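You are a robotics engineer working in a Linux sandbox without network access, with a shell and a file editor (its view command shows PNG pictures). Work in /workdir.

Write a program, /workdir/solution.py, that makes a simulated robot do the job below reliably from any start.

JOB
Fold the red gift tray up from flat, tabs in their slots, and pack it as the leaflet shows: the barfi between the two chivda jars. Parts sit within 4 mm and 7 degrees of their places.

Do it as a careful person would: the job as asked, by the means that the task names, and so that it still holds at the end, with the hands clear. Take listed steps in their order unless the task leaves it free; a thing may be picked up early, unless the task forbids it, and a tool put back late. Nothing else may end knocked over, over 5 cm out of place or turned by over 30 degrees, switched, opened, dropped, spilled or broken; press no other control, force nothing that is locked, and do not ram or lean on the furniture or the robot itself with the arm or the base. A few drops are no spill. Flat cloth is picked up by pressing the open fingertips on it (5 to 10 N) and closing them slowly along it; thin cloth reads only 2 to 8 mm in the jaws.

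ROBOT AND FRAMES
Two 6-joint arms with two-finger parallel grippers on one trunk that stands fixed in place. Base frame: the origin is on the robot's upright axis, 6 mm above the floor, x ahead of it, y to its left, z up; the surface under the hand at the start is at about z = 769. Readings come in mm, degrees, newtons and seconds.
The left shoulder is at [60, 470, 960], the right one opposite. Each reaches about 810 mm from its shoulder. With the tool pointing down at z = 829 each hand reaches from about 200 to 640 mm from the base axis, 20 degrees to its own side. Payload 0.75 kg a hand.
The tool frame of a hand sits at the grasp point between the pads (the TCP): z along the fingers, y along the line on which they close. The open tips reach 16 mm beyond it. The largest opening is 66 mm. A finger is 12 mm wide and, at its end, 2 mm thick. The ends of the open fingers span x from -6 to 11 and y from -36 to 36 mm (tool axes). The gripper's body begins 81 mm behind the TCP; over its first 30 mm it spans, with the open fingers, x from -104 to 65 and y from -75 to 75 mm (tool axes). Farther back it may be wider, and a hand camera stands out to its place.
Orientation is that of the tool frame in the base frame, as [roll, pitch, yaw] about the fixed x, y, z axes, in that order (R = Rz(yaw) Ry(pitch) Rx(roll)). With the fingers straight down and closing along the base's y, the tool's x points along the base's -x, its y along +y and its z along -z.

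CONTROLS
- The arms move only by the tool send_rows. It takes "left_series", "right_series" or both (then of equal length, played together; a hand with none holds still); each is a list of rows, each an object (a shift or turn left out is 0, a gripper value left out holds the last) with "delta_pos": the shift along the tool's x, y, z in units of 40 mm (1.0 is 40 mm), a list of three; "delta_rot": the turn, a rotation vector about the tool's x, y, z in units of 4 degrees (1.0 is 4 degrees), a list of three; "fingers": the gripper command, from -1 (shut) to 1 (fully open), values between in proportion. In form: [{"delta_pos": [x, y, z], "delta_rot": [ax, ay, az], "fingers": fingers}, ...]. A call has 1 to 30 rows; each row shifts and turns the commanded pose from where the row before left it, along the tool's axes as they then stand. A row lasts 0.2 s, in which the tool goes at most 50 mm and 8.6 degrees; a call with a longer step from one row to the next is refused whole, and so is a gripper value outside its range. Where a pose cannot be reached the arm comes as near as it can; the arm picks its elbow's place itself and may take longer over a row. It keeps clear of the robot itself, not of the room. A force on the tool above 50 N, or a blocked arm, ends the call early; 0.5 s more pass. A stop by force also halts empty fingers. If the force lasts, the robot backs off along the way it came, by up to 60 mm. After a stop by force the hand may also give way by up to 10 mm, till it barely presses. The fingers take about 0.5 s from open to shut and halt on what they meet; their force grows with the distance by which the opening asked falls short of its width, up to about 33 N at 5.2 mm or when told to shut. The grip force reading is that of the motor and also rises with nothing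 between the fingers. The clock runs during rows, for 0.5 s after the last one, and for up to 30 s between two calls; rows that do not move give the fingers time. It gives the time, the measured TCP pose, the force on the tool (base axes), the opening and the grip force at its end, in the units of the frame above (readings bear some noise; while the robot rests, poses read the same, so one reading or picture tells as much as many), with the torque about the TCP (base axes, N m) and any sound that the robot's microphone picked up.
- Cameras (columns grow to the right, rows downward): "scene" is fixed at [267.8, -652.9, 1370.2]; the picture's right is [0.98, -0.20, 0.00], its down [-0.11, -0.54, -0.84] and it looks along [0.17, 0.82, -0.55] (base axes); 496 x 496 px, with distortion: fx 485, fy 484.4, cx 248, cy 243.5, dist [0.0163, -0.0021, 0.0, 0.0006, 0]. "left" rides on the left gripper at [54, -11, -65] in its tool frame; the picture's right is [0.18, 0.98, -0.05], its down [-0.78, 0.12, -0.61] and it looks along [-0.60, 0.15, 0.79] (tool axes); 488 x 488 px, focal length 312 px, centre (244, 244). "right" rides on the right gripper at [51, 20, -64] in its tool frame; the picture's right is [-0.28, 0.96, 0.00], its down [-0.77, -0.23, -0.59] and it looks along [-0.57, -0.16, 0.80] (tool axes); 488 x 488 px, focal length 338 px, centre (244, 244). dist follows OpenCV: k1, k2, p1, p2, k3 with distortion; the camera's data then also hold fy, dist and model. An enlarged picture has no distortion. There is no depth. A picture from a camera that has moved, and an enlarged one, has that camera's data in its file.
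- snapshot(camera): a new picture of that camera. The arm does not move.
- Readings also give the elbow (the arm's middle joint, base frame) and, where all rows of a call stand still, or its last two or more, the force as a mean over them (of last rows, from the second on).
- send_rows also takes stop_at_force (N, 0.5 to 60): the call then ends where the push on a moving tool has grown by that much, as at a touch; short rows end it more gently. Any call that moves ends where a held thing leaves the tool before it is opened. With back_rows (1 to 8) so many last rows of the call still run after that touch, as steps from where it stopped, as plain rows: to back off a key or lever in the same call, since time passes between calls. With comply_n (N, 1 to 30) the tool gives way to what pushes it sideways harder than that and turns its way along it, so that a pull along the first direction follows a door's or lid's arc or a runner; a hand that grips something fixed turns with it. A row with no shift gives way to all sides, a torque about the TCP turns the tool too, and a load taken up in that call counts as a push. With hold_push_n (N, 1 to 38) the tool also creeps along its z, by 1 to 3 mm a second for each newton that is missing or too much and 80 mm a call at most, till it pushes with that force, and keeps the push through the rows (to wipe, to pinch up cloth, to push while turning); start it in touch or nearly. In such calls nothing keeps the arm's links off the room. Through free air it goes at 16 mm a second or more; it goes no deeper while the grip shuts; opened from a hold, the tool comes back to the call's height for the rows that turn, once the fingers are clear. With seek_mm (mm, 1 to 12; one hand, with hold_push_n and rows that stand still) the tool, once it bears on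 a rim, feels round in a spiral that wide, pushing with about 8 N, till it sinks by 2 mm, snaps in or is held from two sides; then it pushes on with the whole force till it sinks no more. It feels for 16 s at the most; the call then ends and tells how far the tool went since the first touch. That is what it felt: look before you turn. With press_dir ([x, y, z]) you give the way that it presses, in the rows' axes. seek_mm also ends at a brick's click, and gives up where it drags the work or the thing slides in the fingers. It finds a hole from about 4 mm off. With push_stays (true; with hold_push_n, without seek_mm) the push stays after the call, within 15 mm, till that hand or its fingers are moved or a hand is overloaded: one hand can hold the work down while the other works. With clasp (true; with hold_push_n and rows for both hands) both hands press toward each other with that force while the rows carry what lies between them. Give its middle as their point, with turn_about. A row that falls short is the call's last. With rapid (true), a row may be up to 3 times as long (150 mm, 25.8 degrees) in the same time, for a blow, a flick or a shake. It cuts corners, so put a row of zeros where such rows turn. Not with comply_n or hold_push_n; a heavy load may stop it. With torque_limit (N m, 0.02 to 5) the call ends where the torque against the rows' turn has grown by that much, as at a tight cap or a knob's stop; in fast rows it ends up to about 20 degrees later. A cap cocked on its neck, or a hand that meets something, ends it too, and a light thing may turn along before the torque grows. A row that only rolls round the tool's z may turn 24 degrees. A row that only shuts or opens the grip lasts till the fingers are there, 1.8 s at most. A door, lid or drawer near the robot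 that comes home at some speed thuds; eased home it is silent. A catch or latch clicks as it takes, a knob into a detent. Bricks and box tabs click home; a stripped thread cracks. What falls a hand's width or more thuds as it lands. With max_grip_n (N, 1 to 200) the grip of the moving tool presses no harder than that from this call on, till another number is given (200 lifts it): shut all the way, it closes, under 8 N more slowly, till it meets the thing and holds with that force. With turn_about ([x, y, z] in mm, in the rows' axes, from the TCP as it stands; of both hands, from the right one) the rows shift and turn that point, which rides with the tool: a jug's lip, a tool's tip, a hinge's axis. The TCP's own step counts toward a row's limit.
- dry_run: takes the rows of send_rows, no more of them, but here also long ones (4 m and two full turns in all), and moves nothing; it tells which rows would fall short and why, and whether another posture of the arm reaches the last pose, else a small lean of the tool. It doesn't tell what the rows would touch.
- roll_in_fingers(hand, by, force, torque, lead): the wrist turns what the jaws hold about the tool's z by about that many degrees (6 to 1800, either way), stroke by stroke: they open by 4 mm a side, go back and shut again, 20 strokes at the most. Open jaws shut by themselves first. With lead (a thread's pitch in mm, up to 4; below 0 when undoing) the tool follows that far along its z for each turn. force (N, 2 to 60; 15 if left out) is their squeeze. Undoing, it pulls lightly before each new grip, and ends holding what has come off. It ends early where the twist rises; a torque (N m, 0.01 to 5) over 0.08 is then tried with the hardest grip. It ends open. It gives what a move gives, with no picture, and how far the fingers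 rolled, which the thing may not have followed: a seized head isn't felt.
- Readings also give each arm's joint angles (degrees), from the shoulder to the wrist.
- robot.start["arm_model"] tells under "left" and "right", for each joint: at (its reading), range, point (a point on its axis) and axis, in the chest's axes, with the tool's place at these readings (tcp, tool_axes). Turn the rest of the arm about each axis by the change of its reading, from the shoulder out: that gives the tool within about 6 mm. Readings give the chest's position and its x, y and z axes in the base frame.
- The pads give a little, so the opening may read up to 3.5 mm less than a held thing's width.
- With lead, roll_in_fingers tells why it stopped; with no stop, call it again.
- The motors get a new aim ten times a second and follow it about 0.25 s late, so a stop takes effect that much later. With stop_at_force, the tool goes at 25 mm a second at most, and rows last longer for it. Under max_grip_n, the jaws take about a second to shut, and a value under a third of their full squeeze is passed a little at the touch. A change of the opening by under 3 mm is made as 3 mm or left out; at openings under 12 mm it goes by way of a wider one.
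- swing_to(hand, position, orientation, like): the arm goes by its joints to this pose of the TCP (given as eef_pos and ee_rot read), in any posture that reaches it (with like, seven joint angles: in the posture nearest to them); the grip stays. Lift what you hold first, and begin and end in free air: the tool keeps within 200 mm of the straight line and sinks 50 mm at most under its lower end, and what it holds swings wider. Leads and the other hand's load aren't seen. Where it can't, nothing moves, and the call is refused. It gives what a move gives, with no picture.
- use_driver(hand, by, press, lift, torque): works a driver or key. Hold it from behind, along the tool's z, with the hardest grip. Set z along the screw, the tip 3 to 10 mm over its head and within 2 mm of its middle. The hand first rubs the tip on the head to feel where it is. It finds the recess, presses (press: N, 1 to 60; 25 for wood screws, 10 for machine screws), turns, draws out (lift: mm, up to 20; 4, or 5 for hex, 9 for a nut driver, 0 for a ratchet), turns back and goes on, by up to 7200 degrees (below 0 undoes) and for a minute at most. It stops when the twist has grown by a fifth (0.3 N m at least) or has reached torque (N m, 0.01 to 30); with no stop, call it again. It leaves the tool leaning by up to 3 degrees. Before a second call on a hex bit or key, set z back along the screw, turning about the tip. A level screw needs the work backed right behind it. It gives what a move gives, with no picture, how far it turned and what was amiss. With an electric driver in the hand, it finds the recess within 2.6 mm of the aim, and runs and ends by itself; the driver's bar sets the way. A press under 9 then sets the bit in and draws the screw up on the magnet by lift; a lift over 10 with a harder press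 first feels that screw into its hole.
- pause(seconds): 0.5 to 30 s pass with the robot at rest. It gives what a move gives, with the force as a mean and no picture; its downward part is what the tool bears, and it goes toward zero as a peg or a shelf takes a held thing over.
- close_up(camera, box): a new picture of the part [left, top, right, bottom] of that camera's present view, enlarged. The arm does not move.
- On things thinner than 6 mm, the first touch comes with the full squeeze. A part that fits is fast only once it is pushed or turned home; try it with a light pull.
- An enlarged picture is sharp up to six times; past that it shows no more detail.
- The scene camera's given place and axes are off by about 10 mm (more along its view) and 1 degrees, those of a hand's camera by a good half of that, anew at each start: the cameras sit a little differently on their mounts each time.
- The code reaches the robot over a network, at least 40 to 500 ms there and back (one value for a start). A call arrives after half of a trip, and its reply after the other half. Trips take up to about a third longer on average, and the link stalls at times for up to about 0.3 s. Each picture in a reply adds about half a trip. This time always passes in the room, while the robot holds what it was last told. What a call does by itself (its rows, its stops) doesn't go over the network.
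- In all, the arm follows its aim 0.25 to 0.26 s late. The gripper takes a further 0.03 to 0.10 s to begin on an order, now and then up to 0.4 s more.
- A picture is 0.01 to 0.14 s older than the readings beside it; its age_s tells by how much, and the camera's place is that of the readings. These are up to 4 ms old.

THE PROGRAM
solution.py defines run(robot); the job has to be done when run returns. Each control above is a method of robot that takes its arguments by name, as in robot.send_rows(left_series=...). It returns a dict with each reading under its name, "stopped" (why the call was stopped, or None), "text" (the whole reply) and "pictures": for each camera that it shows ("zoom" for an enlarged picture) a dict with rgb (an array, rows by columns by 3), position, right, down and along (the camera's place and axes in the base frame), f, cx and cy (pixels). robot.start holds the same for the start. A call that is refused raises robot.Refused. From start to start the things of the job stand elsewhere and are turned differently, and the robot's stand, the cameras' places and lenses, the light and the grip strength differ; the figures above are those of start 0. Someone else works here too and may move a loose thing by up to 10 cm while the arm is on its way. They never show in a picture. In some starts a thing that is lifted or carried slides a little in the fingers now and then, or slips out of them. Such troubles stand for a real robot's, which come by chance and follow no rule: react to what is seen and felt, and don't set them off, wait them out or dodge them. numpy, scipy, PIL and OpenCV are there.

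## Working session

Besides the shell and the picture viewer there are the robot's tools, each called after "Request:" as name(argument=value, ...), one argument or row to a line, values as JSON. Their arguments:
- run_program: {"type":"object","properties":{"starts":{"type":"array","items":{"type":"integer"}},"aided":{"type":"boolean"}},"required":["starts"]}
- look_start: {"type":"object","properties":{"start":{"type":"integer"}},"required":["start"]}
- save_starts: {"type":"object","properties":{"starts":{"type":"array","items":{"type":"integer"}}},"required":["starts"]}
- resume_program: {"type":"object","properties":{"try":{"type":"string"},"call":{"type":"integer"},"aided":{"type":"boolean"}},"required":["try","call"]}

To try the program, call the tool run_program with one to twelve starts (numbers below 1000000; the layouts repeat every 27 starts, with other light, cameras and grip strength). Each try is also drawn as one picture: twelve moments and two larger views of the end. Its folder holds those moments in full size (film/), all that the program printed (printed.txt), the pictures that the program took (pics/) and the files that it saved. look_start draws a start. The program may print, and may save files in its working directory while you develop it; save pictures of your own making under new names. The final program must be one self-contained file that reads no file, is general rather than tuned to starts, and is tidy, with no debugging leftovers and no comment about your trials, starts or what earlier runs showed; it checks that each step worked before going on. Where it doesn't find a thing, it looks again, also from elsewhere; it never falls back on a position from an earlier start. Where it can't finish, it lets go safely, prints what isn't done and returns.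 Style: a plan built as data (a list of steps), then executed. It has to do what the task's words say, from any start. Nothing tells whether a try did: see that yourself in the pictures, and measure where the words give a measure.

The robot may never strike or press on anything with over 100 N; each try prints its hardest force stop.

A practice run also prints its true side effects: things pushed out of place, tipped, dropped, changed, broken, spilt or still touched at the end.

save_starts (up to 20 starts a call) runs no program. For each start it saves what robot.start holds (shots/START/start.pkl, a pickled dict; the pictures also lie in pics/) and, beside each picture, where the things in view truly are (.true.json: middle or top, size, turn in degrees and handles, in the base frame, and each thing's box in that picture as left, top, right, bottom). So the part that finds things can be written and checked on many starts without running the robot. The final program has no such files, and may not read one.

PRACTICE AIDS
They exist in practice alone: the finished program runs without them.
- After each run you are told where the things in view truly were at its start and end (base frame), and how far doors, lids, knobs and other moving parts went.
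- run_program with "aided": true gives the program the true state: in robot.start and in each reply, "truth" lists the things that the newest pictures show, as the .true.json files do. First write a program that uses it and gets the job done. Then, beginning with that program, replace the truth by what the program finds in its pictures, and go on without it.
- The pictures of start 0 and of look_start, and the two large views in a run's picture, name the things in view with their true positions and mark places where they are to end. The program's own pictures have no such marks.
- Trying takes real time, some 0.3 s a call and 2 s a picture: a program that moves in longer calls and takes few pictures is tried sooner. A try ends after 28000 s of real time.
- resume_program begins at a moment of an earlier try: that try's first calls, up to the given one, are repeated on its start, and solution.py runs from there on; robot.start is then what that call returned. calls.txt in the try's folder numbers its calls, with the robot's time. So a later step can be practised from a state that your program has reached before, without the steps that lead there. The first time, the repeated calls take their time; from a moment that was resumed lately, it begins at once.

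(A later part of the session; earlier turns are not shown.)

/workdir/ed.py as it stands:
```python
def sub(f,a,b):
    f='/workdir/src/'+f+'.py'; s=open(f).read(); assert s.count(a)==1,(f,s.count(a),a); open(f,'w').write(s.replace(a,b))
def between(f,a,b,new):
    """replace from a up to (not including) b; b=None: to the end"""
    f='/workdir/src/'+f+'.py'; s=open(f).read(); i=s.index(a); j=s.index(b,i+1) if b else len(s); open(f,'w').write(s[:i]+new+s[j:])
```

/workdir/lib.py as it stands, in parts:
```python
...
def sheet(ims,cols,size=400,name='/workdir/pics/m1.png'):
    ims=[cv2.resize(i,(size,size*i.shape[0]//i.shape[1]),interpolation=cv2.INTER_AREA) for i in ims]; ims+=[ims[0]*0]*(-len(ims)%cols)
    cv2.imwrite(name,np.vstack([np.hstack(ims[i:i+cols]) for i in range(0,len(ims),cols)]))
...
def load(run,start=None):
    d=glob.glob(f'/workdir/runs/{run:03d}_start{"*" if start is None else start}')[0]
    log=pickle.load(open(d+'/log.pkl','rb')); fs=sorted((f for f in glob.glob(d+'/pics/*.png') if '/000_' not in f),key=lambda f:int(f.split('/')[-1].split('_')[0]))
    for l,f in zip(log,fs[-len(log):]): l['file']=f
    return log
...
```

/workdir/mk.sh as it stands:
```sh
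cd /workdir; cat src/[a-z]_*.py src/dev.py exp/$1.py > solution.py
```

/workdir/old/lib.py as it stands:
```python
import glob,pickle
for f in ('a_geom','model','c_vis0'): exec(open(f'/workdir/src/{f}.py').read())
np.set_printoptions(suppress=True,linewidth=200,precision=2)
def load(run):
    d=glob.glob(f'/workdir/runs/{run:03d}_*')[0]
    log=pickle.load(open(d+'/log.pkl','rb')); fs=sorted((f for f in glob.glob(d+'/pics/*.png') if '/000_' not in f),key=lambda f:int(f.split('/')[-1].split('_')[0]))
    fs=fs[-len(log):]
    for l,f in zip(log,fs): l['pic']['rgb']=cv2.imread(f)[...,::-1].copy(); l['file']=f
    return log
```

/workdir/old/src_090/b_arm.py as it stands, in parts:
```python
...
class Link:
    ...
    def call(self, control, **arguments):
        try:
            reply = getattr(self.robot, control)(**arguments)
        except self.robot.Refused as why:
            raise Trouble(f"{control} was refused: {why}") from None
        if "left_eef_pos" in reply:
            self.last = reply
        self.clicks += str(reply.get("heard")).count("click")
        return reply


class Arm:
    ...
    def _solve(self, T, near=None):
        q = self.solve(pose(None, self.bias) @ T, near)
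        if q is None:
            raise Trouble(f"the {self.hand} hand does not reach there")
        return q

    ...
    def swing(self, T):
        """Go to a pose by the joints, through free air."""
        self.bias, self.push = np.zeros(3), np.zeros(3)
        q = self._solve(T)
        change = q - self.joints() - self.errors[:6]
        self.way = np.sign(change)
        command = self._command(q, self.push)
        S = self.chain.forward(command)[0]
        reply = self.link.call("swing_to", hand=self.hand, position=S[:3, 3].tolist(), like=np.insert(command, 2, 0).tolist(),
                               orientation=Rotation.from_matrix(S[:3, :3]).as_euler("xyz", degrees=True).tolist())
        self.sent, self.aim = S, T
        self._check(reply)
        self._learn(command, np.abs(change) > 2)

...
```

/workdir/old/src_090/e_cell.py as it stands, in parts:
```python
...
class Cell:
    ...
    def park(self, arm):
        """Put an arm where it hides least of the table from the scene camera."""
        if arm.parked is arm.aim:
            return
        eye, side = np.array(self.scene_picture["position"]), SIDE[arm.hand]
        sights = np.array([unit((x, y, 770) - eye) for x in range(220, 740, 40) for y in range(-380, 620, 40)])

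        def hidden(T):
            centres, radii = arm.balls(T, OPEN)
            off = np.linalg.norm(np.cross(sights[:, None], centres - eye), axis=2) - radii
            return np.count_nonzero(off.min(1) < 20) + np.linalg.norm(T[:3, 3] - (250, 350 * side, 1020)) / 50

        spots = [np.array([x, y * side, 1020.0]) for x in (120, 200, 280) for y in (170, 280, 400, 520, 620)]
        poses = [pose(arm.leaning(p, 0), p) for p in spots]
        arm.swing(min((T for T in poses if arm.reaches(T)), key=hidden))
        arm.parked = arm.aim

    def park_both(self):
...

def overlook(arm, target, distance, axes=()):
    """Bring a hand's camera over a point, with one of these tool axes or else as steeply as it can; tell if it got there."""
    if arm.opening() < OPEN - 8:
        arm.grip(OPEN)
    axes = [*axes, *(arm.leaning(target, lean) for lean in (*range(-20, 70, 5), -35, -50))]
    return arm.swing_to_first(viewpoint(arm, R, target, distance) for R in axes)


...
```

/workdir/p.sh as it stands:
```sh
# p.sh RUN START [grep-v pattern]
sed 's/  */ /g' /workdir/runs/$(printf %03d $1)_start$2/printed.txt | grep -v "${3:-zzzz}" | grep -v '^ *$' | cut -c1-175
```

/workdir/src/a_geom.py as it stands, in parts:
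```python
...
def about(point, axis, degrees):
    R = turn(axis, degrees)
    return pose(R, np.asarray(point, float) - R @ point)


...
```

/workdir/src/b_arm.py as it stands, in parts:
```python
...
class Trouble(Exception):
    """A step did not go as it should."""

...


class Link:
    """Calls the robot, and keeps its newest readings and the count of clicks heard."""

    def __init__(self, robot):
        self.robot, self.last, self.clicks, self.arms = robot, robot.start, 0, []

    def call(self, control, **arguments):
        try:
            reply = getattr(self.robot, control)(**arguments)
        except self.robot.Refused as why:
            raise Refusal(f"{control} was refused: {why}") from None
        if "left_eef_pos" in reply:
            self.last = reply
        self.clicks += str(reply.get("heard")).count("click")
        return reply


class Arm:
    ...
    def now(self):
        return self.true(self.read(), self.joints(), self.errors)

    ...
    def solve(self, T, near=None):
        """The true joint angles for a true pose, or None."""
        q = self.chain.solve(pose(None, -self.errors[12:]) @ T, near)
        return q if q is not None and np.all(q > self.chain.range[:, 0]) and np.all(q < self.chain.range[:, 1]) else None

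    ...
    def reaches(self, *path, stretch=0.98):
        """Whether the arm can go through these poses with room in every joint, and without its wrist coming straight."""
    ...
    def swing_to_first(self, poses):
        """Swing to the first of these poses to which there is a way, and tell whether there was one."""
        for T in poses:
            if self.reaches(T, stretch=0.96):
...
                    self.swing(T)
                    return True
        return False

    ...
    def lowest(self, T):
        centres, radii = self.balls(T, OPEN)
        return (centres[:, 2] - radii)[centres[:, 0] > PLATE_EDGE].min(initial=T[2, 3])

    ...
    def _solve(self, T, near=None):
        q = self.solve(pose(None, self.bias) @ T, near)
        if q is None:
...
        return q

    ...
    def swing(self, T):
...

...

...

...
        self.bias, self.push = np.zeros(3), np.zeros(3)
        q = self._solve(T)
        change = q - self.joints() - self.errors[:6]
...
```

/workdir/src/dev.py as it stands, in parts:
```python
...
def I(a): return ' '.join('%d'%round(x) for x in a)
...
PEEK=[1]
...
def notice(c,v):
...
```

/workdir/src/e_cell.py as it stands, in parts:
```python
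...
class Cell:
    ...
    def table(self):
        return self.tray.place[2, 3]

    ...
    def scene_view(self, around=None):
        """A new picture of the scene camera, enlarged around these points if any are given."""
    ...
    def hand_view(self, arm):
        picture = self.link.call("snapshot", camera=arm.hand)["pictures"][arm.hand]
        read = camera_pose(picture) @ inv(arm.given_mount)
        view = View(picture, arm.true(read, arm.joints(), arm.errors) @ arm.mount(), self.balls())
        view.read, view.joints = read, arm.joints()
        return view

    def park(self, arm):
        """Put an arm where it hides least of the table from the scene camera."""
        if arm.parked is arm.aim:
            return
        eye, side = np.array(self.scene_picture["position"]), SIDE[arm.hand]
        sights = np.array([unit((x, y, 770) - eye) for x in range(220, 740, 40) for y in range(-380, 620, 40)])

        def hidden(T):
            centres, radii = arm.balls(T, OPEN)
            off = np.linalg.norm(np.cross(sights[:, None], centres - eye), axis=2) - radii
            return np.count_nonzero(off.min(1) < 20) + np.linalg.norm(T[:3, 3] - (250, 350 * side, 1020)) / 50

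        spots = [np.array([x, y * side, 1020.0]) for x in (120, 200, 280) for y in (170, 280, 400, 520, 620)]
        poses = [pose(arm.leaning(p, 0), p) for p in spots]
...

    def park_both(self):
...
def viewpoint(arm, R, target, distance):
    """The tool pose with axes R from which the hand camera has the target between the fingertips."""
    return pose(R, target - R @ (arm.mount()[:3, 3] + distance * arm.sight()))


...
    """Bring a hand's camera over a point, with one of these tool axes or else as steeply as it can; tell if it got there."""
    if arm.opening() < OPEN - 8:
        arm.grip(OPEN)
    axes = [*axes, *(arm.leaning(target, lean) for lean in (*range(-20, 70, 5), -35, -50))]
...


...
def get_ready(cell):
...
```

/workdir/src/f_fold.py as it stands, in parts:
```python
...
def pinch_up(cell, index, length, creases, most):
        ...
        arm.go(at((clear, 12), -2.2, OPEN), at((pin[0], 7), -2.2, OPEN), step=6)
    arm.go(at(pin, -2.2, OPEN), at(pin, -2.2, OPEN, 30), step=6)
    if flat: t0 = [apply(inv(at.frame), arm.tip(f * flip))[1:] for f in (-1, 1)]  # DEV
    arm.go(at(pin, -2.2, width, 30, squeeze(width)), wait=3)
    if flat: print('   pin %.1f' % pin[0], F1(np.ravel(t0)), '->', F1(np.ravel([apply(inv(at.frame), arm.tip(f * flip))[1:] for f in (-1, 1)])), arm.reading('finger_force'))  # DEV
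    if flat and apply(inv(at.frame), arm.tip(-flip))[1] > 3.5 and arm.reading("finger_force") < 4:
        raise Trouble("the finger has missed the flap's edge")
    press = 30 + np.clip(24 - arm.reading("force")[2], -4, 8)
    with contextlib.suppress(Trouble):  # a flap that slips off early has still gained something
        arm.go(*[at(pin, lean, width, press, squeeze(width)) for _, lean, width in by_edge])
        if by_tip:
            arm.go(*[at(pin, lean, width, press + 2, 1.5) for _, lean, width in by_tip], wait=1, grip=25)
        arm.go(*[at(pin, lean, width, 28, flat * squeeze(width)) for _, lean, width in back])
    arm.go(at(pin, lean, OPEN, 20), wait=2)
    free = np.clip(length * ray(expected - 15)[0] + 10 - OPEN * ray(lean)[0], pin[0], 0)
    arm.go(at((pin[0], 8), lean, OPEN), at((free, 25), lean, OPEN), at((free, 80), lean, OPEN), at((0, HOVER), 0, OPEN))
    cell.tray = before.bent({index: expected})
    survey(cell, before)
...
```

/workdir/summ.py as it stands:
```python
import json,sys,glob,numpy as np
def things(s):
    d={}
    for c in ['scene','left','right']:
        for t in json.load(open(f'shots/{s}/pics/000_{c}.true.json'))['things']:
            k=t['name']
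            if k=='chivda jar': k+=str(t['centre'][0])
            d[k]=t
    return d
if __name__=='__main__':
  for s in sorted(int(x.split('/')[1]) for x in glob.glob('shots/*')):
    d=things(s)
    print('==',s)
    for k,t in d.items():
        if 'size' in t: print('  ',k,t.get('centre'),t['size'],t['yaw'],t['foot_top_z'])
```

```bash
cd /workdir && python3 - <<'E'
from lib import *
ims=[]
for run,s in [(82,27),(90,28),(86,29),(86,30),(90,31),(90,32),(86,33),(90,34),(90,35),(92,36),(92,37),(92,38),(92,39),(92,40),(92,41)]:
    l=load(run,s)[0]; im=cv2.imread(l['file']); cv2.putText(im,str(s),(10,40),0,1.3,(255,0,0),3); ims.append(im)
sheet(ims,5,300)
E
```

```text
(no output)
```

View /workdir/pics/m1.png

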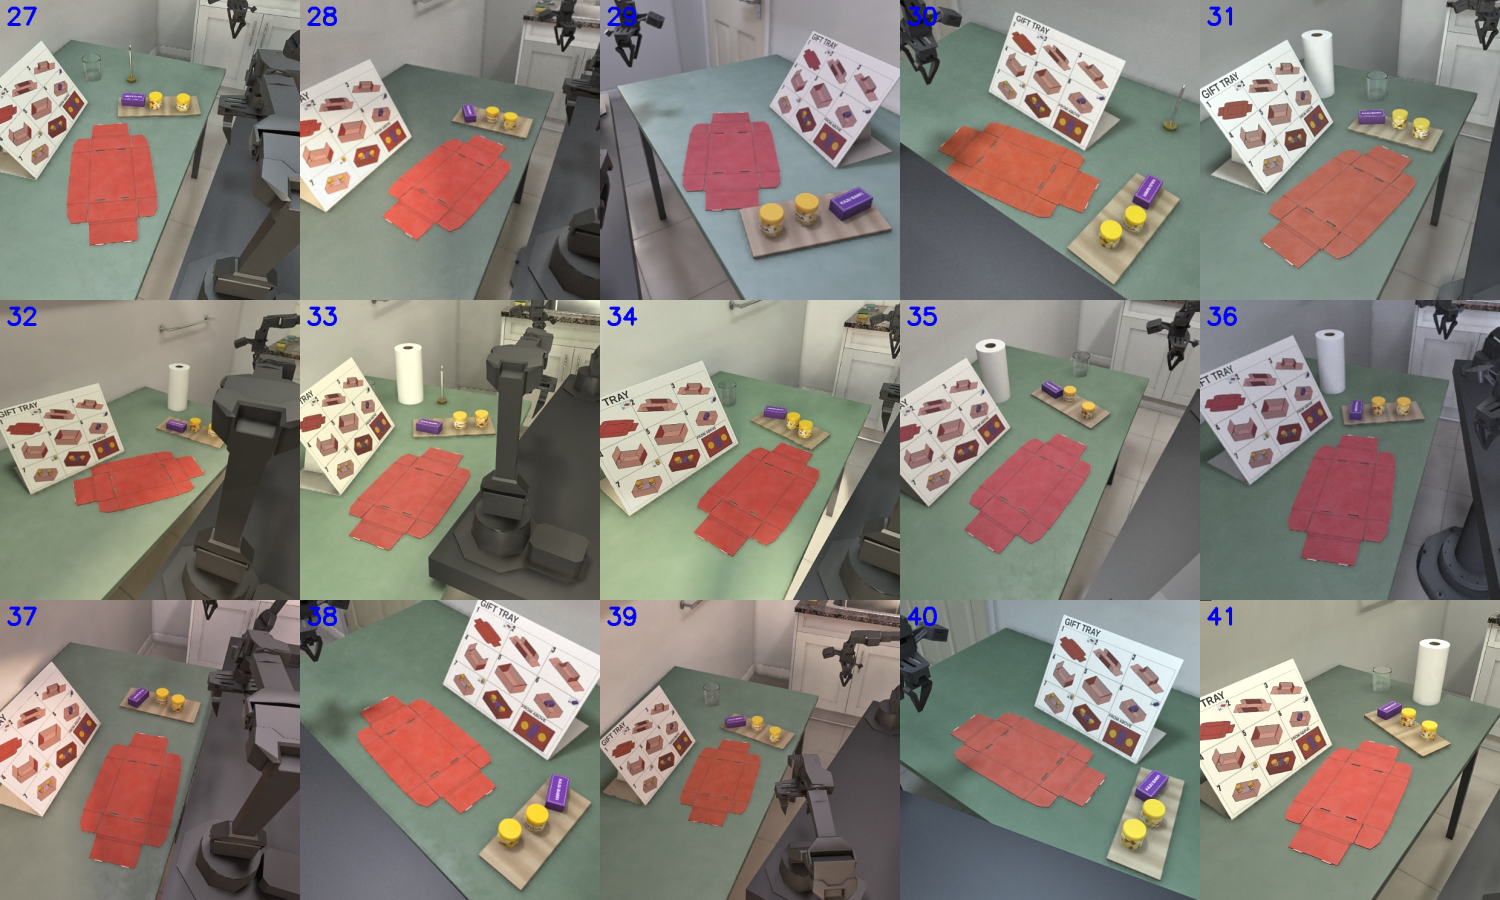

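```bash
cd /workdir && python3 - <<'E'
from ed import *
sub('b_arm','''        """Go to a pose by the joints, through free air."""
        self.bias, self.push = np.zeros(3), np.zeros(3)
''','''        """Go to a pose by the joints, through free air. A parked arm turns before it reaches out, so as not to sweep the table."""
        if self.parked is self.aim:
            self._turn(self.aim, toward=T)
        self._swing(T)

    def park(self, T):
        self._turn(T, toward=self.now())
        self._swing(T)
        self.parked = self.aim

    def _turn(self, drawn_in, toward):
        """Take the posture of one pose in the direction of another, if their directions differ much."""
        q, other = self.solve(drawn_in), self.solve(toward)
        if other is not None and abs(other[0] - q[0]) > 20:
            with contextlib.suppress(Refusal):
                self._swing(about(self.chain.shoulder, self.chain.axes[0], other[0] - q[0]) @ drawn_in)

    def _swing(self, T):
        self.bias, self.push = np.zeros(3), np.zeros(3)
''')
sub('b_arm','''class Link:
''','''class Refusal(Trouble):
    """A move is not possible, and was not begun."""


class Link:
''')
sub('b_arm','raise Trouble(f"{control} was refused','raise Refusal(f"{control} was refused')
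sub('b_arm','raise Trouble(f"the {self.hand} hand does not reach there")','raise Refusal(f"the {self.hand} hand does not reach there")')
sub('b_arm','''                with contextlib.suppress(Trouble):
                    self.swing(T)''','''                with contextlib.suppress(Refusal):
                    self.swing(T)''')
sub('e_cell','''        arm.swing(min((T for T in poses if arm.reaches(T)), key=hidden))
        arm.parked = arm.aim
''','''        arm.park(min((T for T in poses if arm.reaches(T)), key=hidden))
''')
sub('e_cell','''def overlook(arm, target, distance, axes=()):
    """Bring a hand's camera over a point, with one of these tool axes or else as steeply as it can; tell if it got there."""
''','''def overlook(arm, target, distance, axes=(), above=0.0):
    """Bring a hand's camera over a point, with one of these tool axes or else as steeply as it can; tell if it got there."""
''')
sub('e_cell','''    return arm.swing_to_first(viewpoint(arm, R, target, distance) for R in axes)
''','''    return arm.swing_to_first(T for R in axes for T in [viewpoint(arm, R, target, distance)] if arm.lowest(T) > above)
''')
E
grep -h -c 'refused' runs/092*/calls.txt; grep -h 'swing_to' runs/092*/calls.txt | cut -d' ' -f4- | sort | uniq -c | head
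cat > exp/e16.py <<'E'
def trial(c):
    VERB[0]=0; PEEK[0]=0
    get_ready(c)
    c.scene_view()
    for x,y in ((470,-130),(600,-300),(450,-450)):
        ok=overlook(c.right,np.array([x,y,c.table]),420,above=c.table+255)
        v=c.hand_view(c.right); print(ok,I(v.camera[:3,3]-c.table*Z),I([c.right.lowest(c.right.now())-c.table])); notice(c,v)
    c.park(c.right)
E
sh mk.sh e16; python3 -c "import solution"
```

```text
0
0
0
0
0
0
    563 swing_to
```

Request:
run_program(
  starts=[14,18,22,26,8,4,0,6],
  aided=true,
)

```text
start 14: the program ran to its end; ended at 82 s after 53 calls; force stops 0; side effects: none; picture: runs/093_start14/film.png
truly, at the start (base frame, mm): gift tray middle [508.0, 221.0, 774.0], turned -77.0 degrees; barfi pack middle [641.0, -188.0, 799.0], turned 82.0 degrees; chivda jar middle [456.0, -132.0, 809.0], turned 121.0 degrees; chivda jar middle [553.0, -167.0, 809.0], turned -53.0 degrees; gift tray front wall middle [410.0, 198.0, 774.0], turned to 0.0 degrees (shut 90.0, open 0.0); snack board middle [547.0, -138.0, 778.0], turned -109.0 degrees; gift tray right front ear middle [442.0, 65.0, 774.0], turned to 0.0 degrees (shut 90.0, open 0.0); kitchen roll middle [593.0, -403.0, 888.0], turned 167.0 degrees; gift tray left front ear middle [380.0, 330.0, 774.0], turned to 0.0 degrees (shut 90.0, open 0.0); gift tray right outer wall middle [540.0, 84.0, 774.0], turned to 0.0 degrees (shut 90.0, open 0.0); gift tray right wall top middle [548.0, 50.0, 774.0], turned to 0.0 degrees (shut 90.0, open 0.0); gift tray right inner wall middle [556.0, 17.0, 774.0], turned to 0.0 degrees (shut 90.0, open 0.0); gift tray left outer wall middle [475.0, 357.0, 774.0], turned to 0.0 degrees (shut 90.0, open 0.0); gift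 tray left wall top middle [467.0, 391.0, 774.0], turned to 0.0 degrees (shut 90.0, open 0.0); gift tray back wall middle [606.0, 244.0, 774.0], turned to 0.0 degrees (shut 90.0, open 0.0); gift tray right back ear middle [635.0, 111.0, 774.0], turned to 0.0 degrees (shut 90.0, open 0.0)
truly, at the end (base frame, mm): gift tray middle [508.0, 221.0, 774.0], turned -77.0 degrees; barfi pack middle [641.0, -188.0, 799.0], turned 82.0 degrees; chivda jar middle [456.0, -132.0, 809.0], turned 121.0 degrees; chivda jar middle [553.0, -167.0, 809.0], turned -53.0 degrees; kitchen roll middle [593.0, -403.0, 888.0], turned 167.0 degrees; gift tray front wall middle [410.0, 198.0, 774.0], turned to 0.0 degrees (shut 90.0, open 0.0); gift tray left front ear middle [380.0, 330.0, 774.0], turned to 0.0 degrees (shut 90.0, open 0.0); gift tray right front ear middle [442.0, 65.0, 774.0], turned to 0.0 degrees (shut 90.0, open 0.0); snack board middle [547.0, -138.0, 778.0], turned -109.0 degrees
truly, parts that move: gift tray front wall turns from 90 (shut) to 0 (open) degrees: 0 at the start, 0 to 0 on the way, 0 at the end; gift tray right front ear turns from 90 (shut) to 0 (open) degrees: 0 at the start, 0 to 0 on the way, 0 at the end; gift tray left front ear turns from 90 (shut) to 0 (open) degrees: 0 at the start, 0 to 0 on the way, 0 at the end; gift tray right outer wall turns from 90 (shut) to 0 (open) degrees: 0 at the start, 0 to 0 on the way, 0 at the end; gift tray right wall top turns from 90 (shut) to 0 (open) degrees: 0 at the start, 0 to 0 on the way, 0 at the end; gift tray right inner wall turns from 90 (shut) to 0 (open) degrees: 0 at the start, 0 to 0 on the way, 0 at the end; gift tray left outer wall turns from 90 (shut) to 0 (open) degrees: 0 at the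 start, 0 to 0 on the way, 0 at the end; gift tray left wall top turns from 90 (shut) to 0 (open) degrees: 0 at the start, 0 to 0 on the way, 0 at the end

start 18: the program ran to its end; ended at 76 s after 55 calls; force stops 0; side effects: none; picture: runs/093_start18/film.png
truly, at the start (base frame, mm): gift tray middle [434.0, 182.0, 745.0], turned -93.0 degrees; barfi pack middle [447.0, -146.0, 770.0], turned -76.0 degrees; chivda jar middle [258.0, -175.0, 779.0], turned -47.0 degrees; chivda jar middle [378.0, -151.0, 779.0], turned -28.0 degrees; snack board middle [365.0, -170.0, 748.0], turned -76.0 degrees; gift tray front wall middle [333.0, 187.0, 745.0], turned to 0.0 degrees (shut 90.0, open 0.0); gift tray right front ear middle [328.0, 51.0, 745.0], turned to 0.0 degrees (shut 90.0, open 0.0); gift tray right inner wall middle [423.0, -27.0, 745.0], turned to 0.0 degrees (shut 90.0, open 0.0); gift tray right outer wall middle [427.0, 42.0, 745.0], turned to 0.0 degrees (shut 90.0, open 0.0); gift tray right wall top middle [425.0, 7.0, 745.0], turned to 0.0 degrees (shut 90.0, open 0.0); gift tray left front ear middle [342.0, 323.0, 745.0], turned to 0.0 degrees (shut 90.0, open 0.0); press plunger middle [598.0, -332.0, 837.0], turned -136.0 degrees; gift tray back wall middle [534.0, 177.0, 745.0], turned to 0.0 degrees (shut 90.0, open 0.0); gift tray left outer wall middle [441.0, 322.0, 745.0], turned to 0.0 degrees (shut 90.0, open 0.0); gift tray right back ear middle [526.0, 41.0, 745.0], turned to 0.0 degrees (shut 90.0, open 0.0); gift tray left wall top middle [443.0, 357.0, 745.0], turned to 0.0 degrees (shut 90.0, open 0.0)
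truly, at the end (base frame, mm): gift tray middle [434.0, 182.0, 745.0], turned -93.0 degrees; barfi pack middle [447.0, -146.0, 770.0], turned -76.0 degrees; chivda jar middle [258.0, -175.0, 779.0], turned -47.0 degrees; chivda jar middle [378.0, -151.0, 779.0], turned -28.0 degrees; gift tray left front ear middle [342.0, 323.0, 745.0], turned to 0.0 degrees (shut 90.0, open 0.0); gift tray left inner wall middle [445.0, 391.0, 745.0], turned to 0.0 degrees (shut 90.0, open 0.0); gift tray left wall top middle [443.0, 357.0, 745.0], turned to 0.0 degrees (shut 90.0, open 0.0); gift tray left outer wall middle [441.0, 322.0, 745.0], turned to 0.0 degrees (shut 90.0, open 0.0); gift tray front wall middle [333.0, 187.0, 745.0], turned to 0.0 degrees (shut 90.0, open 0.0); gift tray left back ear middle [540.0, 313.0, 745.0], turned to 0.0 degrees (shut 90.0, open 0.0); gift tray back wall middle [534.0, 177.0, 745.0], turned to 0.0 degrees (shut 90.0, open 0.0); gift tray right front ear middle [328.0, 51.0, 745.0], turned to 0.0 degrees (shut 90.0, open 0.0)
truly, parts that move: gift tray front wall turns from 90 (shut) to 0 (open) degrees: 0 at the start, 0 to 0 on the way, 0 at the end; gift tray right front ear turns from 90 (shut) to 0 (open) degrees: 0 at the start, 0 to 0 on the way, 0 at the end; gift tray right inner wall turns from 90 (shut) to 0 (open) degrees: 0 at the start, 0 to 0 on the way, 0 at the end; gift tray right outer wall turns from 90 (shut) to 0 (open) degrees: 0 at the start, 0 to 0 on the way, 0 at the end; gift tray right wall top turns from 90 (shut) to 0 (open) degrees: 0 at the start, 0 to 0 on the way, 0 at the end; gift tray left front ear turns from 90 (shut) to 0 (open) degrees: 0 at the start, 0 to 0 on the way, 0 at the end;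 gift tray back wall turns from 90 (shut) to 0 (open) degrees: 0 at the start, 0 to 0 on the way, 0 at the end; gift tray left outer wall turns from 90 (shut) to 0 (open) degrees: 0 at the start, 0 to 0 on the way, 0 at the end

start 22: the program ran to its end; ended at 82 s after 52 calls; force stops 0; side effects: none; picture: runs/093_start22/film.png
truly, at the start (base frame, mm): gift tray middle [453.0, 68.0, 782.0], turned -87.0 degrees; barfi pack middle [582.0, -321.0, 805.0], turned -68.0 degrees; chivda jar middle [400.0, -328.0, 815.0], turned -176.0 degrees; chivda jar middle [510.0, -326.0, 815.0], turned 177.0 degrees; gift tray front wall middle [353.0, 64.0, 782.0], turned to 0.0 degrees (shut 90.0, open 0.0); gift tray right front ear middle [360.0, -72.0, 782.0], turned to 0.0 degrees (shut 90.0, open 0.0); gift tray left front ear middle [348.0, 200.0, 782.0], turned to 0.0 degrees (shut 90.0, open 0.0); gift tray right outer wall middle [460.0, -72.0, 782.0], turned to 0.0 degrees (shut 90.0, open 0.0); gift tray left outer wall middle [447.0, 208.0, 782.0], turned to 0.0 degrees (shut 90.0, open 0.0); gift tray right wall top middle [461.0, -107.0, 782.0], turned to 0.0 degrees (shut 90.0, open 0.0); kitchen roll middle [488.0, -573.0, 895.0], turned 40.0 degrees; gift tray back wall middle [554.0, 73.0, 782.0], turned to 0.0 degrees (shut 90.0, open 0.0); gift tray left wall top middle [446.0, 243.0, 782.0], turned to 0.0 degrees (shut 90.0, open 0.0); gift tray right inner wall middle [463.0, -141.0, 782.0], turned to 0.0 degrees (shut 90.0, open 0.0); gift tray right back ear middle [559.0, -63.0, 782.0], turned to 0.0 degrees (shut 90.0, open 0.0); gift tray left inner wall middle [444.0, 277.0, 782.0], turned to 0.0 degrees (shut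 90.0, open 0.0)
truly, at the end (base frame, mm): gift tray middle [453.0, 68.0, 782.0], turned -87.0 degrees; barfi pack middle [582.0, -321.0, 805.0], turned -68.0 degrees; chivda jar middle [400.0, -328.0, 815.0], turned -176.0 degrees; chivda jar middle [510.0, -326.0, 815.0], turned 177.0 degrees; gift tray left inner wall middle [444.0, 277.0, 782.0], turned to 0.0 degrees (shut 90.0, open 0.0); gift tray left front ear middle [348.0, 200.0, 782.0], turned to 0.0 degrees (shut 90.0, open 0.0); gift tray left wall top middle [446.0, 243.0, 782.0], turned to 0.0 degrees (shut 90.0, open 0.0); gift tray left outer wall middle [447.0, 208.0, 782.0], turned to 0.0 degrees (shut 90.0, open 0.0); gift tray left back ear middle [547.0, 208.0, 782.0], turned to 0.0 degrees (shut 90.0, open 0.0); gift tray front wall middle [353.0, 64.0, 782.0], turned to 0.0 degrees (shut 90.0, open 0.0); kitchen roll middle [488.0, -573.0, 895.0], turned 40.0 degrees; snack board middle [487.0, -340.0, 785.0], turned -85.0 degrees
truly, parts that move: gift tray front wall turns from 90 (shut) to 0 (open) degrees: 0 at the start, 0 to 0 on the way, 0 at the end; gift tray right front ear turns from 90 (shut) to 0 (open) degrees: 0 at the start, 0 to 0 on the way, 0 at the end; gift tray left front ear turns from 90 (shut) to 0 (open) degrees: 0 at the start, 0 to 0 on the way, 0 at the end; gift tray right outer wall turns from 90 (shut) to 0 (open) degrees: 0 at the start, 0 to 0 on the way, 0 at the end; gift tray left outer wall turns from 90 (shut) to 0 (open) degrees: 0 at the start, 0 to 0 on the way, 0 at the end; gift tray right wall top turns from 90 (shut) to 0 (open) degrees: 0 at the start, 0 to 0 on the way, 0 at the end; gift tray back wall turns from 90 (shut) to 0 (open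) degrees: 0 at the start, 0 to 0 on the way, 0 at the end; gift tray left wall top turns from 90 (shut) to 0 (open) degrees: 0 at the start, 0 to 0 on the way, 0 at the end

start 26: the program ran to its end; ended at 69 s after 50 calls; force stops 0; side effects: none; picture: runs/093_start26/film.png
truly, at the start (base frame, mm): gift tray middle [456.0, 303.0, 767.0], turned -71.0 degrees; barfi pack middle [560.0, -118.0, 792.0], turned 12.0 degrees; chivda jar middle [392.0, -71.0, 801.0], turned -37.0 degrees; chivda jar middle [451.0, -105.0, 801.0], turned -70.0 degrees; snack board middle [470.0, -97.0, 771.0], turned -105.0 degrees; gift tray right front ear middle [407.0, 142.0, 767.0], turned to 0.0 degrees (shut 90.0, open 0.0); gift tray front wall middle [361.0, 270.0, 767.0], turned to 0.0 degrees (shut 90.0, open 0.0); gift tray right inner wall middle [525.0, 105.0, 767.0], turned to 0.0 degrees (shut 90.0, open 0.0); gift tray right outer wall middle [502.0, 171.0, 767.0], turned to 0.0 degrees (shut 90.0, open 0.0); gift tray right wall top middle [514.0, 138.0, 767.0], turned to 0.0 degrees (shut 90.0, open 0.0); gift tray left front ear middle [318.0, 398.0, 767.0], turned to 0.0 degrees (shut 90.0, open 0.0); press plunger middle [626.0, -366.0, 848.0], turned 126.0 degrees
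truly, at the end (base frame, mm): gift tray middle [456.0, 303.0, 767.0], turned -71.0 degrees; barfi pack middle [560.0, -118.0, 792.0], turned 12.0 degrees; chivda jar middle [392.0, -71.0, 801.0], turned -37.0 degrees; chivda jar middle [451.0, -105.0, 801.0], turned -70.0 degrees; gift tray left front ear middle [318.0, 398.0, 767.0], turned to 0.0 degrees (shut 90.0, open 0.0); gift tray front wall middle [361.0, 270.0, 767.0], turned to 0.0 degrees (shut 90.0, open 0.0); gift tray left inner wall middle [387.0, 500.0, 767.0], turned to 0.0 degrees (shut 90.0, open 0.0); gift tray left wall top middle [399.0, 468.0, 767.0], turned to 0.0 degrees (shut 90.0, open 0.0); gift tray left outer wall middle [410.0, 435.0, 767.0], turned to 0.0 degrees (shut 90.0, open 0.0); press plunger middle [626.0, -366.0, 848.0], turned 126.0 degrees; snack board middle [470.0, -97.0, 771.0], turned -105.0 degrees
truly, parts that move: gift tray right front ear turns from 90 (shut) to 0 (open) degrees: 0 at the start, 0 to 0 on the way, 0 at the end; gift tray front wall turns from 90 (shut) to 0 (open) degrees: 0 at the start, 0 to 0 on the way, 0 at the end; gift tray right inner wall turns from 90 (shut) to 0 (open) degrees: 0 at the start, 0 to 0 on the way, 0 at the end; gift tray right outer wall turns from 90 (shut) to 0 (open) degrees: 0 at the start, 0 to 0 on the way, 0 at the end; gift tray right wall top turns from 90 (shut) to 0 (open) degrees: 0 at the start, 0 to 0 on the way, 0 at the end; gift tray left front ear turns from 90 (shut) to 0 (open) degrees: 0 at the start, 0 to 0 on the way, 0 at the end; gift tray left inner wall turns from 90 (shut) to 0 (open) degrees: 0 at the start, 0 to 0 on the way, 0 at the end; gift tray left wall top turns from 90 (shut) to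 0 (open) degrees: 0 at the start, 0 to 0 on the way, 0 at the end

start 8: the program ran to its end; ended at 91 s after 54 calls; force stops 0; side effects: none; picture: runs/093_start8/film.png
truly, at the start (base frame, mm): gift tray middle [477.0, 176.0, 801.0], turned -90.0 degrees; barfi pack middle [691.0, -263.0, 826.0], turned 165.0 degrees; chivda jar middle [491.0, -208.0, 835.0], turned -50.0 degrees; chivda jar middle [605.0, -262.0, 835.0], turned -161.0 degrees; gift tray right front ear middle [377.0, 40.0, 801.0], turned to 0.0 degrees (shut 90.0, open 0.0); gift tray front wall middle [376.0, 176.0, 801.0], turned to 0.0 degrees (shut 90.0, open 0.0); gift tray right outer wall middle [476.0, 36.0, 801.0], turned to 0.0 degrees (shut 90.0, open 0.0); gift tray right wall top middle [476.0, 1.0, 801.0], turned to 0.0 degrees (shut 90.0, open 0.0); gift tray right inner wall middle [476.0, -33.0, 801.0], turned to 0.0 degrees (shut 90.0, open 0.0); gift tray left front ear middle [378.0, 312.0, 801.0], turned to 0.0 degrees (shut 90.0, open 0.0); gift tray right back ear middle [575.0, 39.0, 801.0], turned to 0.0 degrees (shut 90.0, open 0.0); gift tray back wall middle [577.0, 175.0, 801.0], turned to 0.0 degrees (shut 90.0, open 0.0); gift tray left outer wall middle [478.0, 316.0, 801.0], turned to 0.0 degrees (shut 90.0, open 0.0); gift tray left wall top middle [478.0, 351.0, 801.0], turned to 0.0 degrees (shut 90.0, open 0.0)
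truly, at the end (base frame, mm): gift tray middle [477.0, 176.0, 801.0], turned -90.0 degrees; barfi pack middle [691.0, -263.0, 826.0], turned 165.0 degrees; chivda jar middle [491.0, -208.0, 835.0], turned -50.0 degrees; chivda jar middle [605.0, -262.0, 835.0], turned -161.0 degrees; gift tray left front ear middle [378.0, 312.0, 801.0], turned to 0.0 degrees (shut 90.0, open 0.0); gift tray left inner wall middle [478.0, 385.0, 801.0], turned to 0.0 degrees (shut 90.0, open 0.0); gift tray left wall top middle [478.0, 351.0, 801.0], turned to 0.0 degrees (shut 90.0, open 0.0); gift tray left outer wall middle [478.0, 316.0, 801.0], turned to 0.0 degrees (shut 90.0, open 0.0); gift tray front wall middle [376.0, 176.0, 801.0], turned to 0.0 degrees (shut 90.0, open 0.0); gift tray left back ear middle [577.0, 311.0, 801.0], turned to 0.0 degrees (shut 90.0, open 0.0); gift tray right front ear middle [377.0, 40.0, 801.0], turned to 0.0 degrees (shut 90.0, open 0.0); gift tray back wall middle [577.0, 175.0, 801.0], turned to 0.0 degrees (shut 90.0, open 0.0)
truly, parts that move: gift tray right front ear turns from 90 (shut) to 0 (open) degrees: 0 at the start, 0 to 0 on the way, 0 at the end; gift tray front wall turns from 90 (shut) to 0 (open) degrees: 0 at the start, 0 to 0 on the way, 0 at the end; gift tray right outer wall turns from 90 (shut) to 0 (open) degrees: 0 at the start, 0 to 0 on the way, 0 at the end; gift tray right wall top turns from 90 (shut) to 0 (open) degrees: 0 at the start, 0 to 0 on the way, 0 at the end; gift tray right inner wall turns from 90 (shut) to 0 (open) degrees: 0 at the start, 0 to 0 on the way, 0 at the end; gift tray left front ear turns from 90 (shut) to 0 (open) degrees: 0 at the start, 0 to 0 on the way, 0 at the end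; gift tray right back ear turns from 90 (shut) to 0 (open) degrees: 0 at the start, 0 to 0 on the way, 0 at the end; gift tray back wall turns from 90 (shut) to 0 (open) degrees: 0 at the start, 0 to 0 on the way, 0 at the end

start 4: the program ran to its end; ended at 78 s after 53 calls; force stops 0; side effects: none; picture: runs/093_start4/film.png
truly, at the start (base frame, mm): gift tray middle [508.0, 225.0, 785.0], turned -105.0 degrees; barfi pack middle [573.0, -138.0, 810.0], turned -155.0 degrees; chivda jar middle [395.0, -116.0, 820.0], turned -92.0 degrees; chivda jar middle [475.0, -145.0, 820.0], turned 41.0 degrees; gift tray right front ear middle [377.0, 119.0, 785.0], turned to 0.0 degrees (shut 90.0, open 0.0); gift tray front wall middle [411.0, 251.0, 785.0], turned to 0.0 degrees (shut 90.0, open 0.0); gift tray right wall top middle [462.0, 56.0, 785.0], turned to 0.0 degrees (shut 90.0, open 0.0); gift tray right outer wall middle [471.0, 90.0, 785.0], turned to 0.0 degrees (shut 90.0, open 0.0); gift tray right inner wall middle [453.0, 23.0, 785.0], turned to 0.0 degrees (shut 90.0, open 0.0); gift tray right back ear middle [568.0, 67.0, 785.0], turned to 0.0 degrees (shut 90.0, open 0.0); snack board middle [481.0, -121.0, 789.0], turned -94.0 degrees; gift tray left front ear middle [448.0, 382.0, 785.0], turned to 0.0 degrees (shut 90.0, open 0.0)
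truly, at the end (base frame, mm): gift tray middle [508.0, 225.0, 785.0], turned -105.0 degrees; barfi pack middle [573.0, -138.0, 810.0], turned -155.0 degrees; chivda jar middle [395.0, -116.0, 820.0], turned -92.0 degrees; chivda jar middle [475.0, -145.0, 820.0], turned 41.0 degrees; gift tray left front ear middle [448.0, 382.0, 785.0], turned to 0.0 degrees (shut 90.0, open 0.0); gift tray front wall middle [411.0, 251.0, 785.0], turned to 0.0 degrees (shut 90.0, open 0.0); gift tray left outer wall middle [545.0, 360.0, 785.0], turned to 0.0 degrees (shut 90.0, open 0.0); gift tray left wall top middle [554.0, 393.0, 785.0], turned to 0.0 degrees (shut 90.0, open 0.0); gift tray left inner wall middle [563.0, 427.0, 785.0], turned to 0.0 degrees (shut 90.0, open 0.0); gift tray right front ear middle [377.0, 119.0, 785.0], turned to 0.0 degrees (shut 90.0, open 0.0); gift tray right outer wall middle [471.0, 90.0, 785.0], turned to 0.0 degrees (shut 90.0, open 0.0); gift tray left back ear middle [639.0, 330.0, 785.0], turned to 0.0 degrees (shut 90.0, open 0.0)
truly, parts that move: gift tray right front ear turns from 90 (shut) to 0 (open) degrees: 0 at the start, 0 to 0 on the way, 0 at the end; gift tray front wall turns from 90 (shut) to 0 (open) degrees: 0 at the start, 0 to 0 on the way, 0 at the end; gift tray right wall top turns from 90 (shut) to 0 (open) degrees: 0 at the start, 0 to 0 on the way, 0 at the end; gift tray right outer wall turns from 90 (shut) to 0 (open) degrees: 0 at the start, 0 to 0 on the way, 0 at the end; gift tray right inner wall turns from 90 (shut) to 0 (open) degrees: 0 at the start, 0 to 0 on the way, 0 at the end; gift tray right back ear turns from 90 (shut) to 0 (open) degrees: 0 at the start, 0 to 0 on the way, 0 at the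 end; gift tray left front ear turns from 90 (shut) to 0 (open) degrees: 0 at the start, 0 to 0 on the way, 0 at the end; gift tray left outer wall turns from 90 (shut) to 0 (open) degrees: 0 at the start, 0 to 0 on the way, 0 at the end

start 0: the program ran to its end; ended at 67 s after 49 calls; force stops 0; side effects: none; picture: runs/093_start0/film.png
truly, at the start (base frame, mm): gift tray middle [483.0, 211.0, 771.0], turned -60.0 degrees; barfi pack middle [573.0, -141.0, 796.0], turned 17.0 degrees; chivda jar middle [385.0, -188.0, 805.0], turned 149.0 degrees; chivda jar middle [486.0, -158.0, 805.0], turned -61.0 degrees; gift tray front wall middle [396.0, 161.0, 771.0], turned to 0.0 degrees (shut 90.0, open 0.0); gift tray right front ear middle [465.0, 44.0, 771.0], turned to 0.0 degrees (shut 90.0, open 0.0); gift tray left front ear middle [329.0, 280.0, 771.0], turned to 0.0 degrees (shut 90.0, open 0.0); gift tray right outer wall middle [553.0, 90.0, 771.0], turned to 0.0 degrees (shut 90.0, open 0.0); gift tray left outer wall middle [413.0, 332.0, 771.0], turned to 0.0 degrees (shut 90.0, open 0.0); gift tray right wall top middle [570.0, 59.0, 771.0], turned to 0.0 degrees (shut 90.0, open 0.0); gift tray left wall top middle [396.0, 363.0, 771.0], turned to 0.0 degrees (shut 90.0, open 0.0); gift tray right inner wall middle [587.0, 29.0, 771.0], turned to 0.0 degrees (shut 90.0, open 0.0); gift tray back wall middle [570.0, 261.0, 771.0], turned to 0.0 degrees (shut 90.0, open 0.0); gift tray left inner wall middle [379.0, 392.0, 771.0], turned to 0.0 degrees (shut 90.0, open 0.0); snack board middle [477.0, -167.0, 774.0], turned -65.0 degrees; gift tray right back ear middle [637.0, 142.0, 771.0], turned to 0.0 degrees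 (shut 90.0, open 0.0)
truly, at the end (base frame, mm): gift tray middle [483.0, 211.0, 771.0], turned -60.0 degrees; barfi pack middle [573.0, -141.0, 796.0], turned 17.0 degrees; chivda jar middle [385.0, -188.0, 805.0], turned 149.0 degrees; chivda jar middle [486.0, -158.0, 805.0], turned -61.0 degrees; gift tray left inner wall middle [379.0, 392.0, 771.0], turned to 0.0 degrees (shut 90.0, open 0.0); gift tray left wall top middle [396.0, 363.0, 771.0], turned to 0.0 degrees (shut 90.0, open 0.0); gift tray left front ear middle [329.0, 280.0, 771.0], turned to 0.0 degrees (shut 90.0, open 0.0); gift tray left outer wall middle [413.0, 332.0, 771.0], turned to 0.0 degrees (shut 90.0, open 0.0); gift tray left back ear middle [502.0, 378.0, 771.0], turned to 0.0 degrees (shut 90.0, open 0.0); gift tray front wall middle [396.0, 161.0, 771.0], turned to 0.0 degrees (shut 90.0, open 0.0); gift tray back wall middle [570.0, 261.0, 771.0], turned to 0.0 degrees (shut 90.0, open 0.0)
truly, parts that move: gift tray front wall turns from 90 (shut) to 0 (open) degrees: 0 at the start, 0 to 0 on the way, 0 at the end; gift tray right front ear turns from 90 (shut) to 0 (open) degrees: 0 at the start, 0 to 0 on the way, 0 at the end; gift tray left front ear turns from 90 (shut) to 0 (open) degrees: 0 at the start, 0 to 0 on the way, 0 at the end; gift tray right outer wall turns from 90 (shut) to 0 (open) degrees: 0 at the start, 0 to 0 on the way, 0 at the end; gift tray left outer wall turns from 90 (shut) to 0 (open) degrees: 0 at the start, 0 to 0 on the way, 0 at the end; gift tray right wall top turns from 90 (shut) to 0 (open) degrees: 0 at the start, 0 to 0 on the way, 0 at the end; gift tray left wall top turns from 90 (shut) to 0 (open) degrees: 0 at the start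, 0 to 0 on the way, 0 at the end; gift tray right inner wall turns from 90 (shut) to 0 (open) degrees: 0 at the start, 0 to 0 on the way, 0 at the end

start 6: the program ran to its end; ended at 91 s after 54 calls; force stops 0; side effects: none; picture: runs/093_start6/film.png
truly, at the start (base frame, mm): gift tray middle [396.0, 333.0, 751.0], turned -86.0 degrees; barfi pack middle [534.0, 7.0, 775.0], turned -173.0 degrees; chivda jar middle [381.0, -123.0, 785.0], turned 45.0 degrees; chivda jar middle [447.0, -74.0, 785.0], turned -130.0 degrees; gift tray front wall middle [295.0, 326.0, 751.0], turned to 0.0 degrees (shut 90.0, open 0.0); gift tray right outer wall middle [405.0, 193.0, 751.0], turned to 0.0 degrees (shut 90.0, open 0.0); gift tray right front ear middle [305.0, 190.0, 751.0], turned to 0.0 degrees (shut 90.0, open 0.0); gift tray right wall top middle [407.0, 158.0, 751.0], turned to 0.0 degrees (shut 90.0, open 0.0); gift tray back wall middle [496.0, 339.0, 751.0], turned to 0.0 degrees (shut 90.0, open 0.0); gift tray right back ear middle [504.0, 203.0, 751.0], turned to 0.0 degrees (shut 90.0, open 0.0); gift tray right inner wall middle [409.0, 124.0, 751.0], turned to 0.0 degrees (shut 90.0, open 0.0); gift tray left outer wall middle [386.0, 472.0, 751.0], turned to 0.0 degrees (shut 90.0, open 0.0); gift tray left front ear middle [288.0, 462.0, 751.0], turned to 0.0 degrees (shut 90.0, open 0.0); snack board middle [471.0, -65.0, 754.0], turned -57.0 degrees; gift tray left wall top middle [384.0, 507.0, 751.0], turned to 0.0 degrees (shut 90.0, open 0.0); gift tray left back ear middle [486.0, 475.0, 751.0], turned to 0.0 degrees (shut 90.0, open 0.0)
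truly, at the end (base frame, mm): gift tray middle [396.0, 333.0, 751.0], turned -86.0 degrees; barfi pack middle [534.0, 7.0, 775.0], turned -173.0 degrees; chivda jar middle [381.0, -123.0, 785.0], turned 45.0 degrees; chivda jar middle [447.0, -74.0, 785.0], turned -130.0 degrees; gift tray right front ear middle [305.0, 190.0, 751.0], turned to 0.0 degrees (shut 90.0, open 0.0); gift tray front wall middle [295.0, 326.0, 751.0], turned to 0.0 degrees (shut 90.0, open 0.0); gift tray right outer wall middle [405.0, 193.0, 751.0], turned to 0.0 degrees (shut 90.0, open 0.0); gift tray right wall top middle [407.0, 158.0, 751.0], turned to 0.0 degrees (shut 90.0, open 0.0); gift tray right inner wall middle [409.0, 124.0, 751.0], turned to 0.0 degrees (shut 90.0, open 0.0); gift tray left front ear middle [288.0, 462.0, 751.0], turned to 0.0 degrees (shut 90.0, open 0.0); press plunger middle [615.0, -235.0, 833.0], turned 137.0 degrees
truly, parts that move: gift tray front wall turns from 90 (shut) to 0 (open) degrees: 0 at the start, 0 to 0 on the way, 0 at the end; gift tray right outer wall turns from 90 (shut) to 0 (open) degrees: 0 at the start, 0 to 0 on the way, 0 at the end; gift tray right front ear turns from 90 (shut) to 0 (open) degrees: 0 at the start, 0 to 0 on the way, 0 at the end; gift tray right wall top turns from 90 (shut) to 0 (open) degrees: 0 at the start, 0 to 0 on the way, 0 at the end; gift tray back wall turns from 90 (shut) to 0 (open) degrees: 0 at the start, 0 to 0 on the way, 0 at the end; gift tray right back ear turns from 90 (shut) to 0 (open) degrees: 0 at the start, 0 to 0 on the way, 0 at the end; gift tray right inner wall turns from 90 (shut) to 0 (open) degrees: 0 at the start, 0 to 0 on the way, 0 at the end; gift tray left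 outer wall turns from 90 (shut) to 0 (open) degrees: 0 at the start, 0 to 0 on the way, 0 at the end
```

```bash
cd /workdir; for s in 14 18 22 26 8 4 0 6; do echo == $s; sh p.sh 93 $s '^left\|^right\| cal ' | sed 's/||.*//; s/ (e [^)]*)//g' | tr '\n' ' '; echo; done; python3 - <<'E'
from lib import *
ims=[cv2.imread(l['file']) for s in (14,18,22,26,8,4,0,6) for l in load(93,s)[-3:]]
sheet(ims,6,240)
E
```

```text
== 14
True 347 -205 395 313 #48 t74 seen j 554 -173 10 | j 457 -136 10  True 426 -336 381 302 #50 t77 seen b 642 -193 10 y81.7 | j 458 -132 10  True 376 -433 414 326 #52 t79 seen  
== 18
True 331 -178 392 300 #49 t68 seen b 458 -140 10 y104.6 | j 389 -146 10  True 454 -295 392 300 #51 t70 seen b 458 -140 10 y104.6  True 379 -402 412 315 #53 t72 seen  
== 22
True 294 -151 382 300 #46 t72 seen b 589 -329 10 y111.2 | j 516 -334 10 | j 405 -333 10  True 402 -268 366 289 #48 t75 seen b 587 -328 10 y111.2 | j 514 -332 10 | j 404 -332 10  True 366 -362 402 313 #50 t77 seen j 404 -334 10  
== 26
True 317 -148 391 303 #45 t63 seen b 558 -123 10 y12.0 | j 448 -108 10 | j 390 -74 10  True 421 -271 377 292 #47 t65 seen j 449 -108 10  True 350 -371 401 311 #49 t67 seen  
== 8
True 323 -192 389 306 #48 t81 seen j 498 -209 10  True 412 -316 374 296 #50 t83 seen b 697 -263 10 y165.3 | j 612 -261 10 | j 498 -208 10  True 330 -410 401 316 #52 t86 seen b 696 -264 10 y165.5  
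== 4
True 316 -165 389 292 #47 t69 seen b 572 -137 10 y24.6 | j 474 -144 10 | j 394 -115 10  True 413 -287 376 283 #49 t71 seen j 475 -143 10  True 375 -383 408 304 #51 t73 seen  
== 0
True 318 -174 388 300 #43 t59 seen b 568 -142 10 y17.5 | j 380 -190 10 | j 481 -159 10  True 413 -295 373 290 #45 t61 seen b 568 -142 10 y18.2 | j 481 -158 10  True 372 -392 408 312 #47 t62 seen  
== 6
True 321 -129 393 301 #48 t83 seen b 533 22 10 y8.4 | j 383 -111 10 | j 448 -60 10  True 433 -254 381 292 #50 t86 seen j 450 -58 11  True 402 -358 406 312 #52 t88 seen  
```

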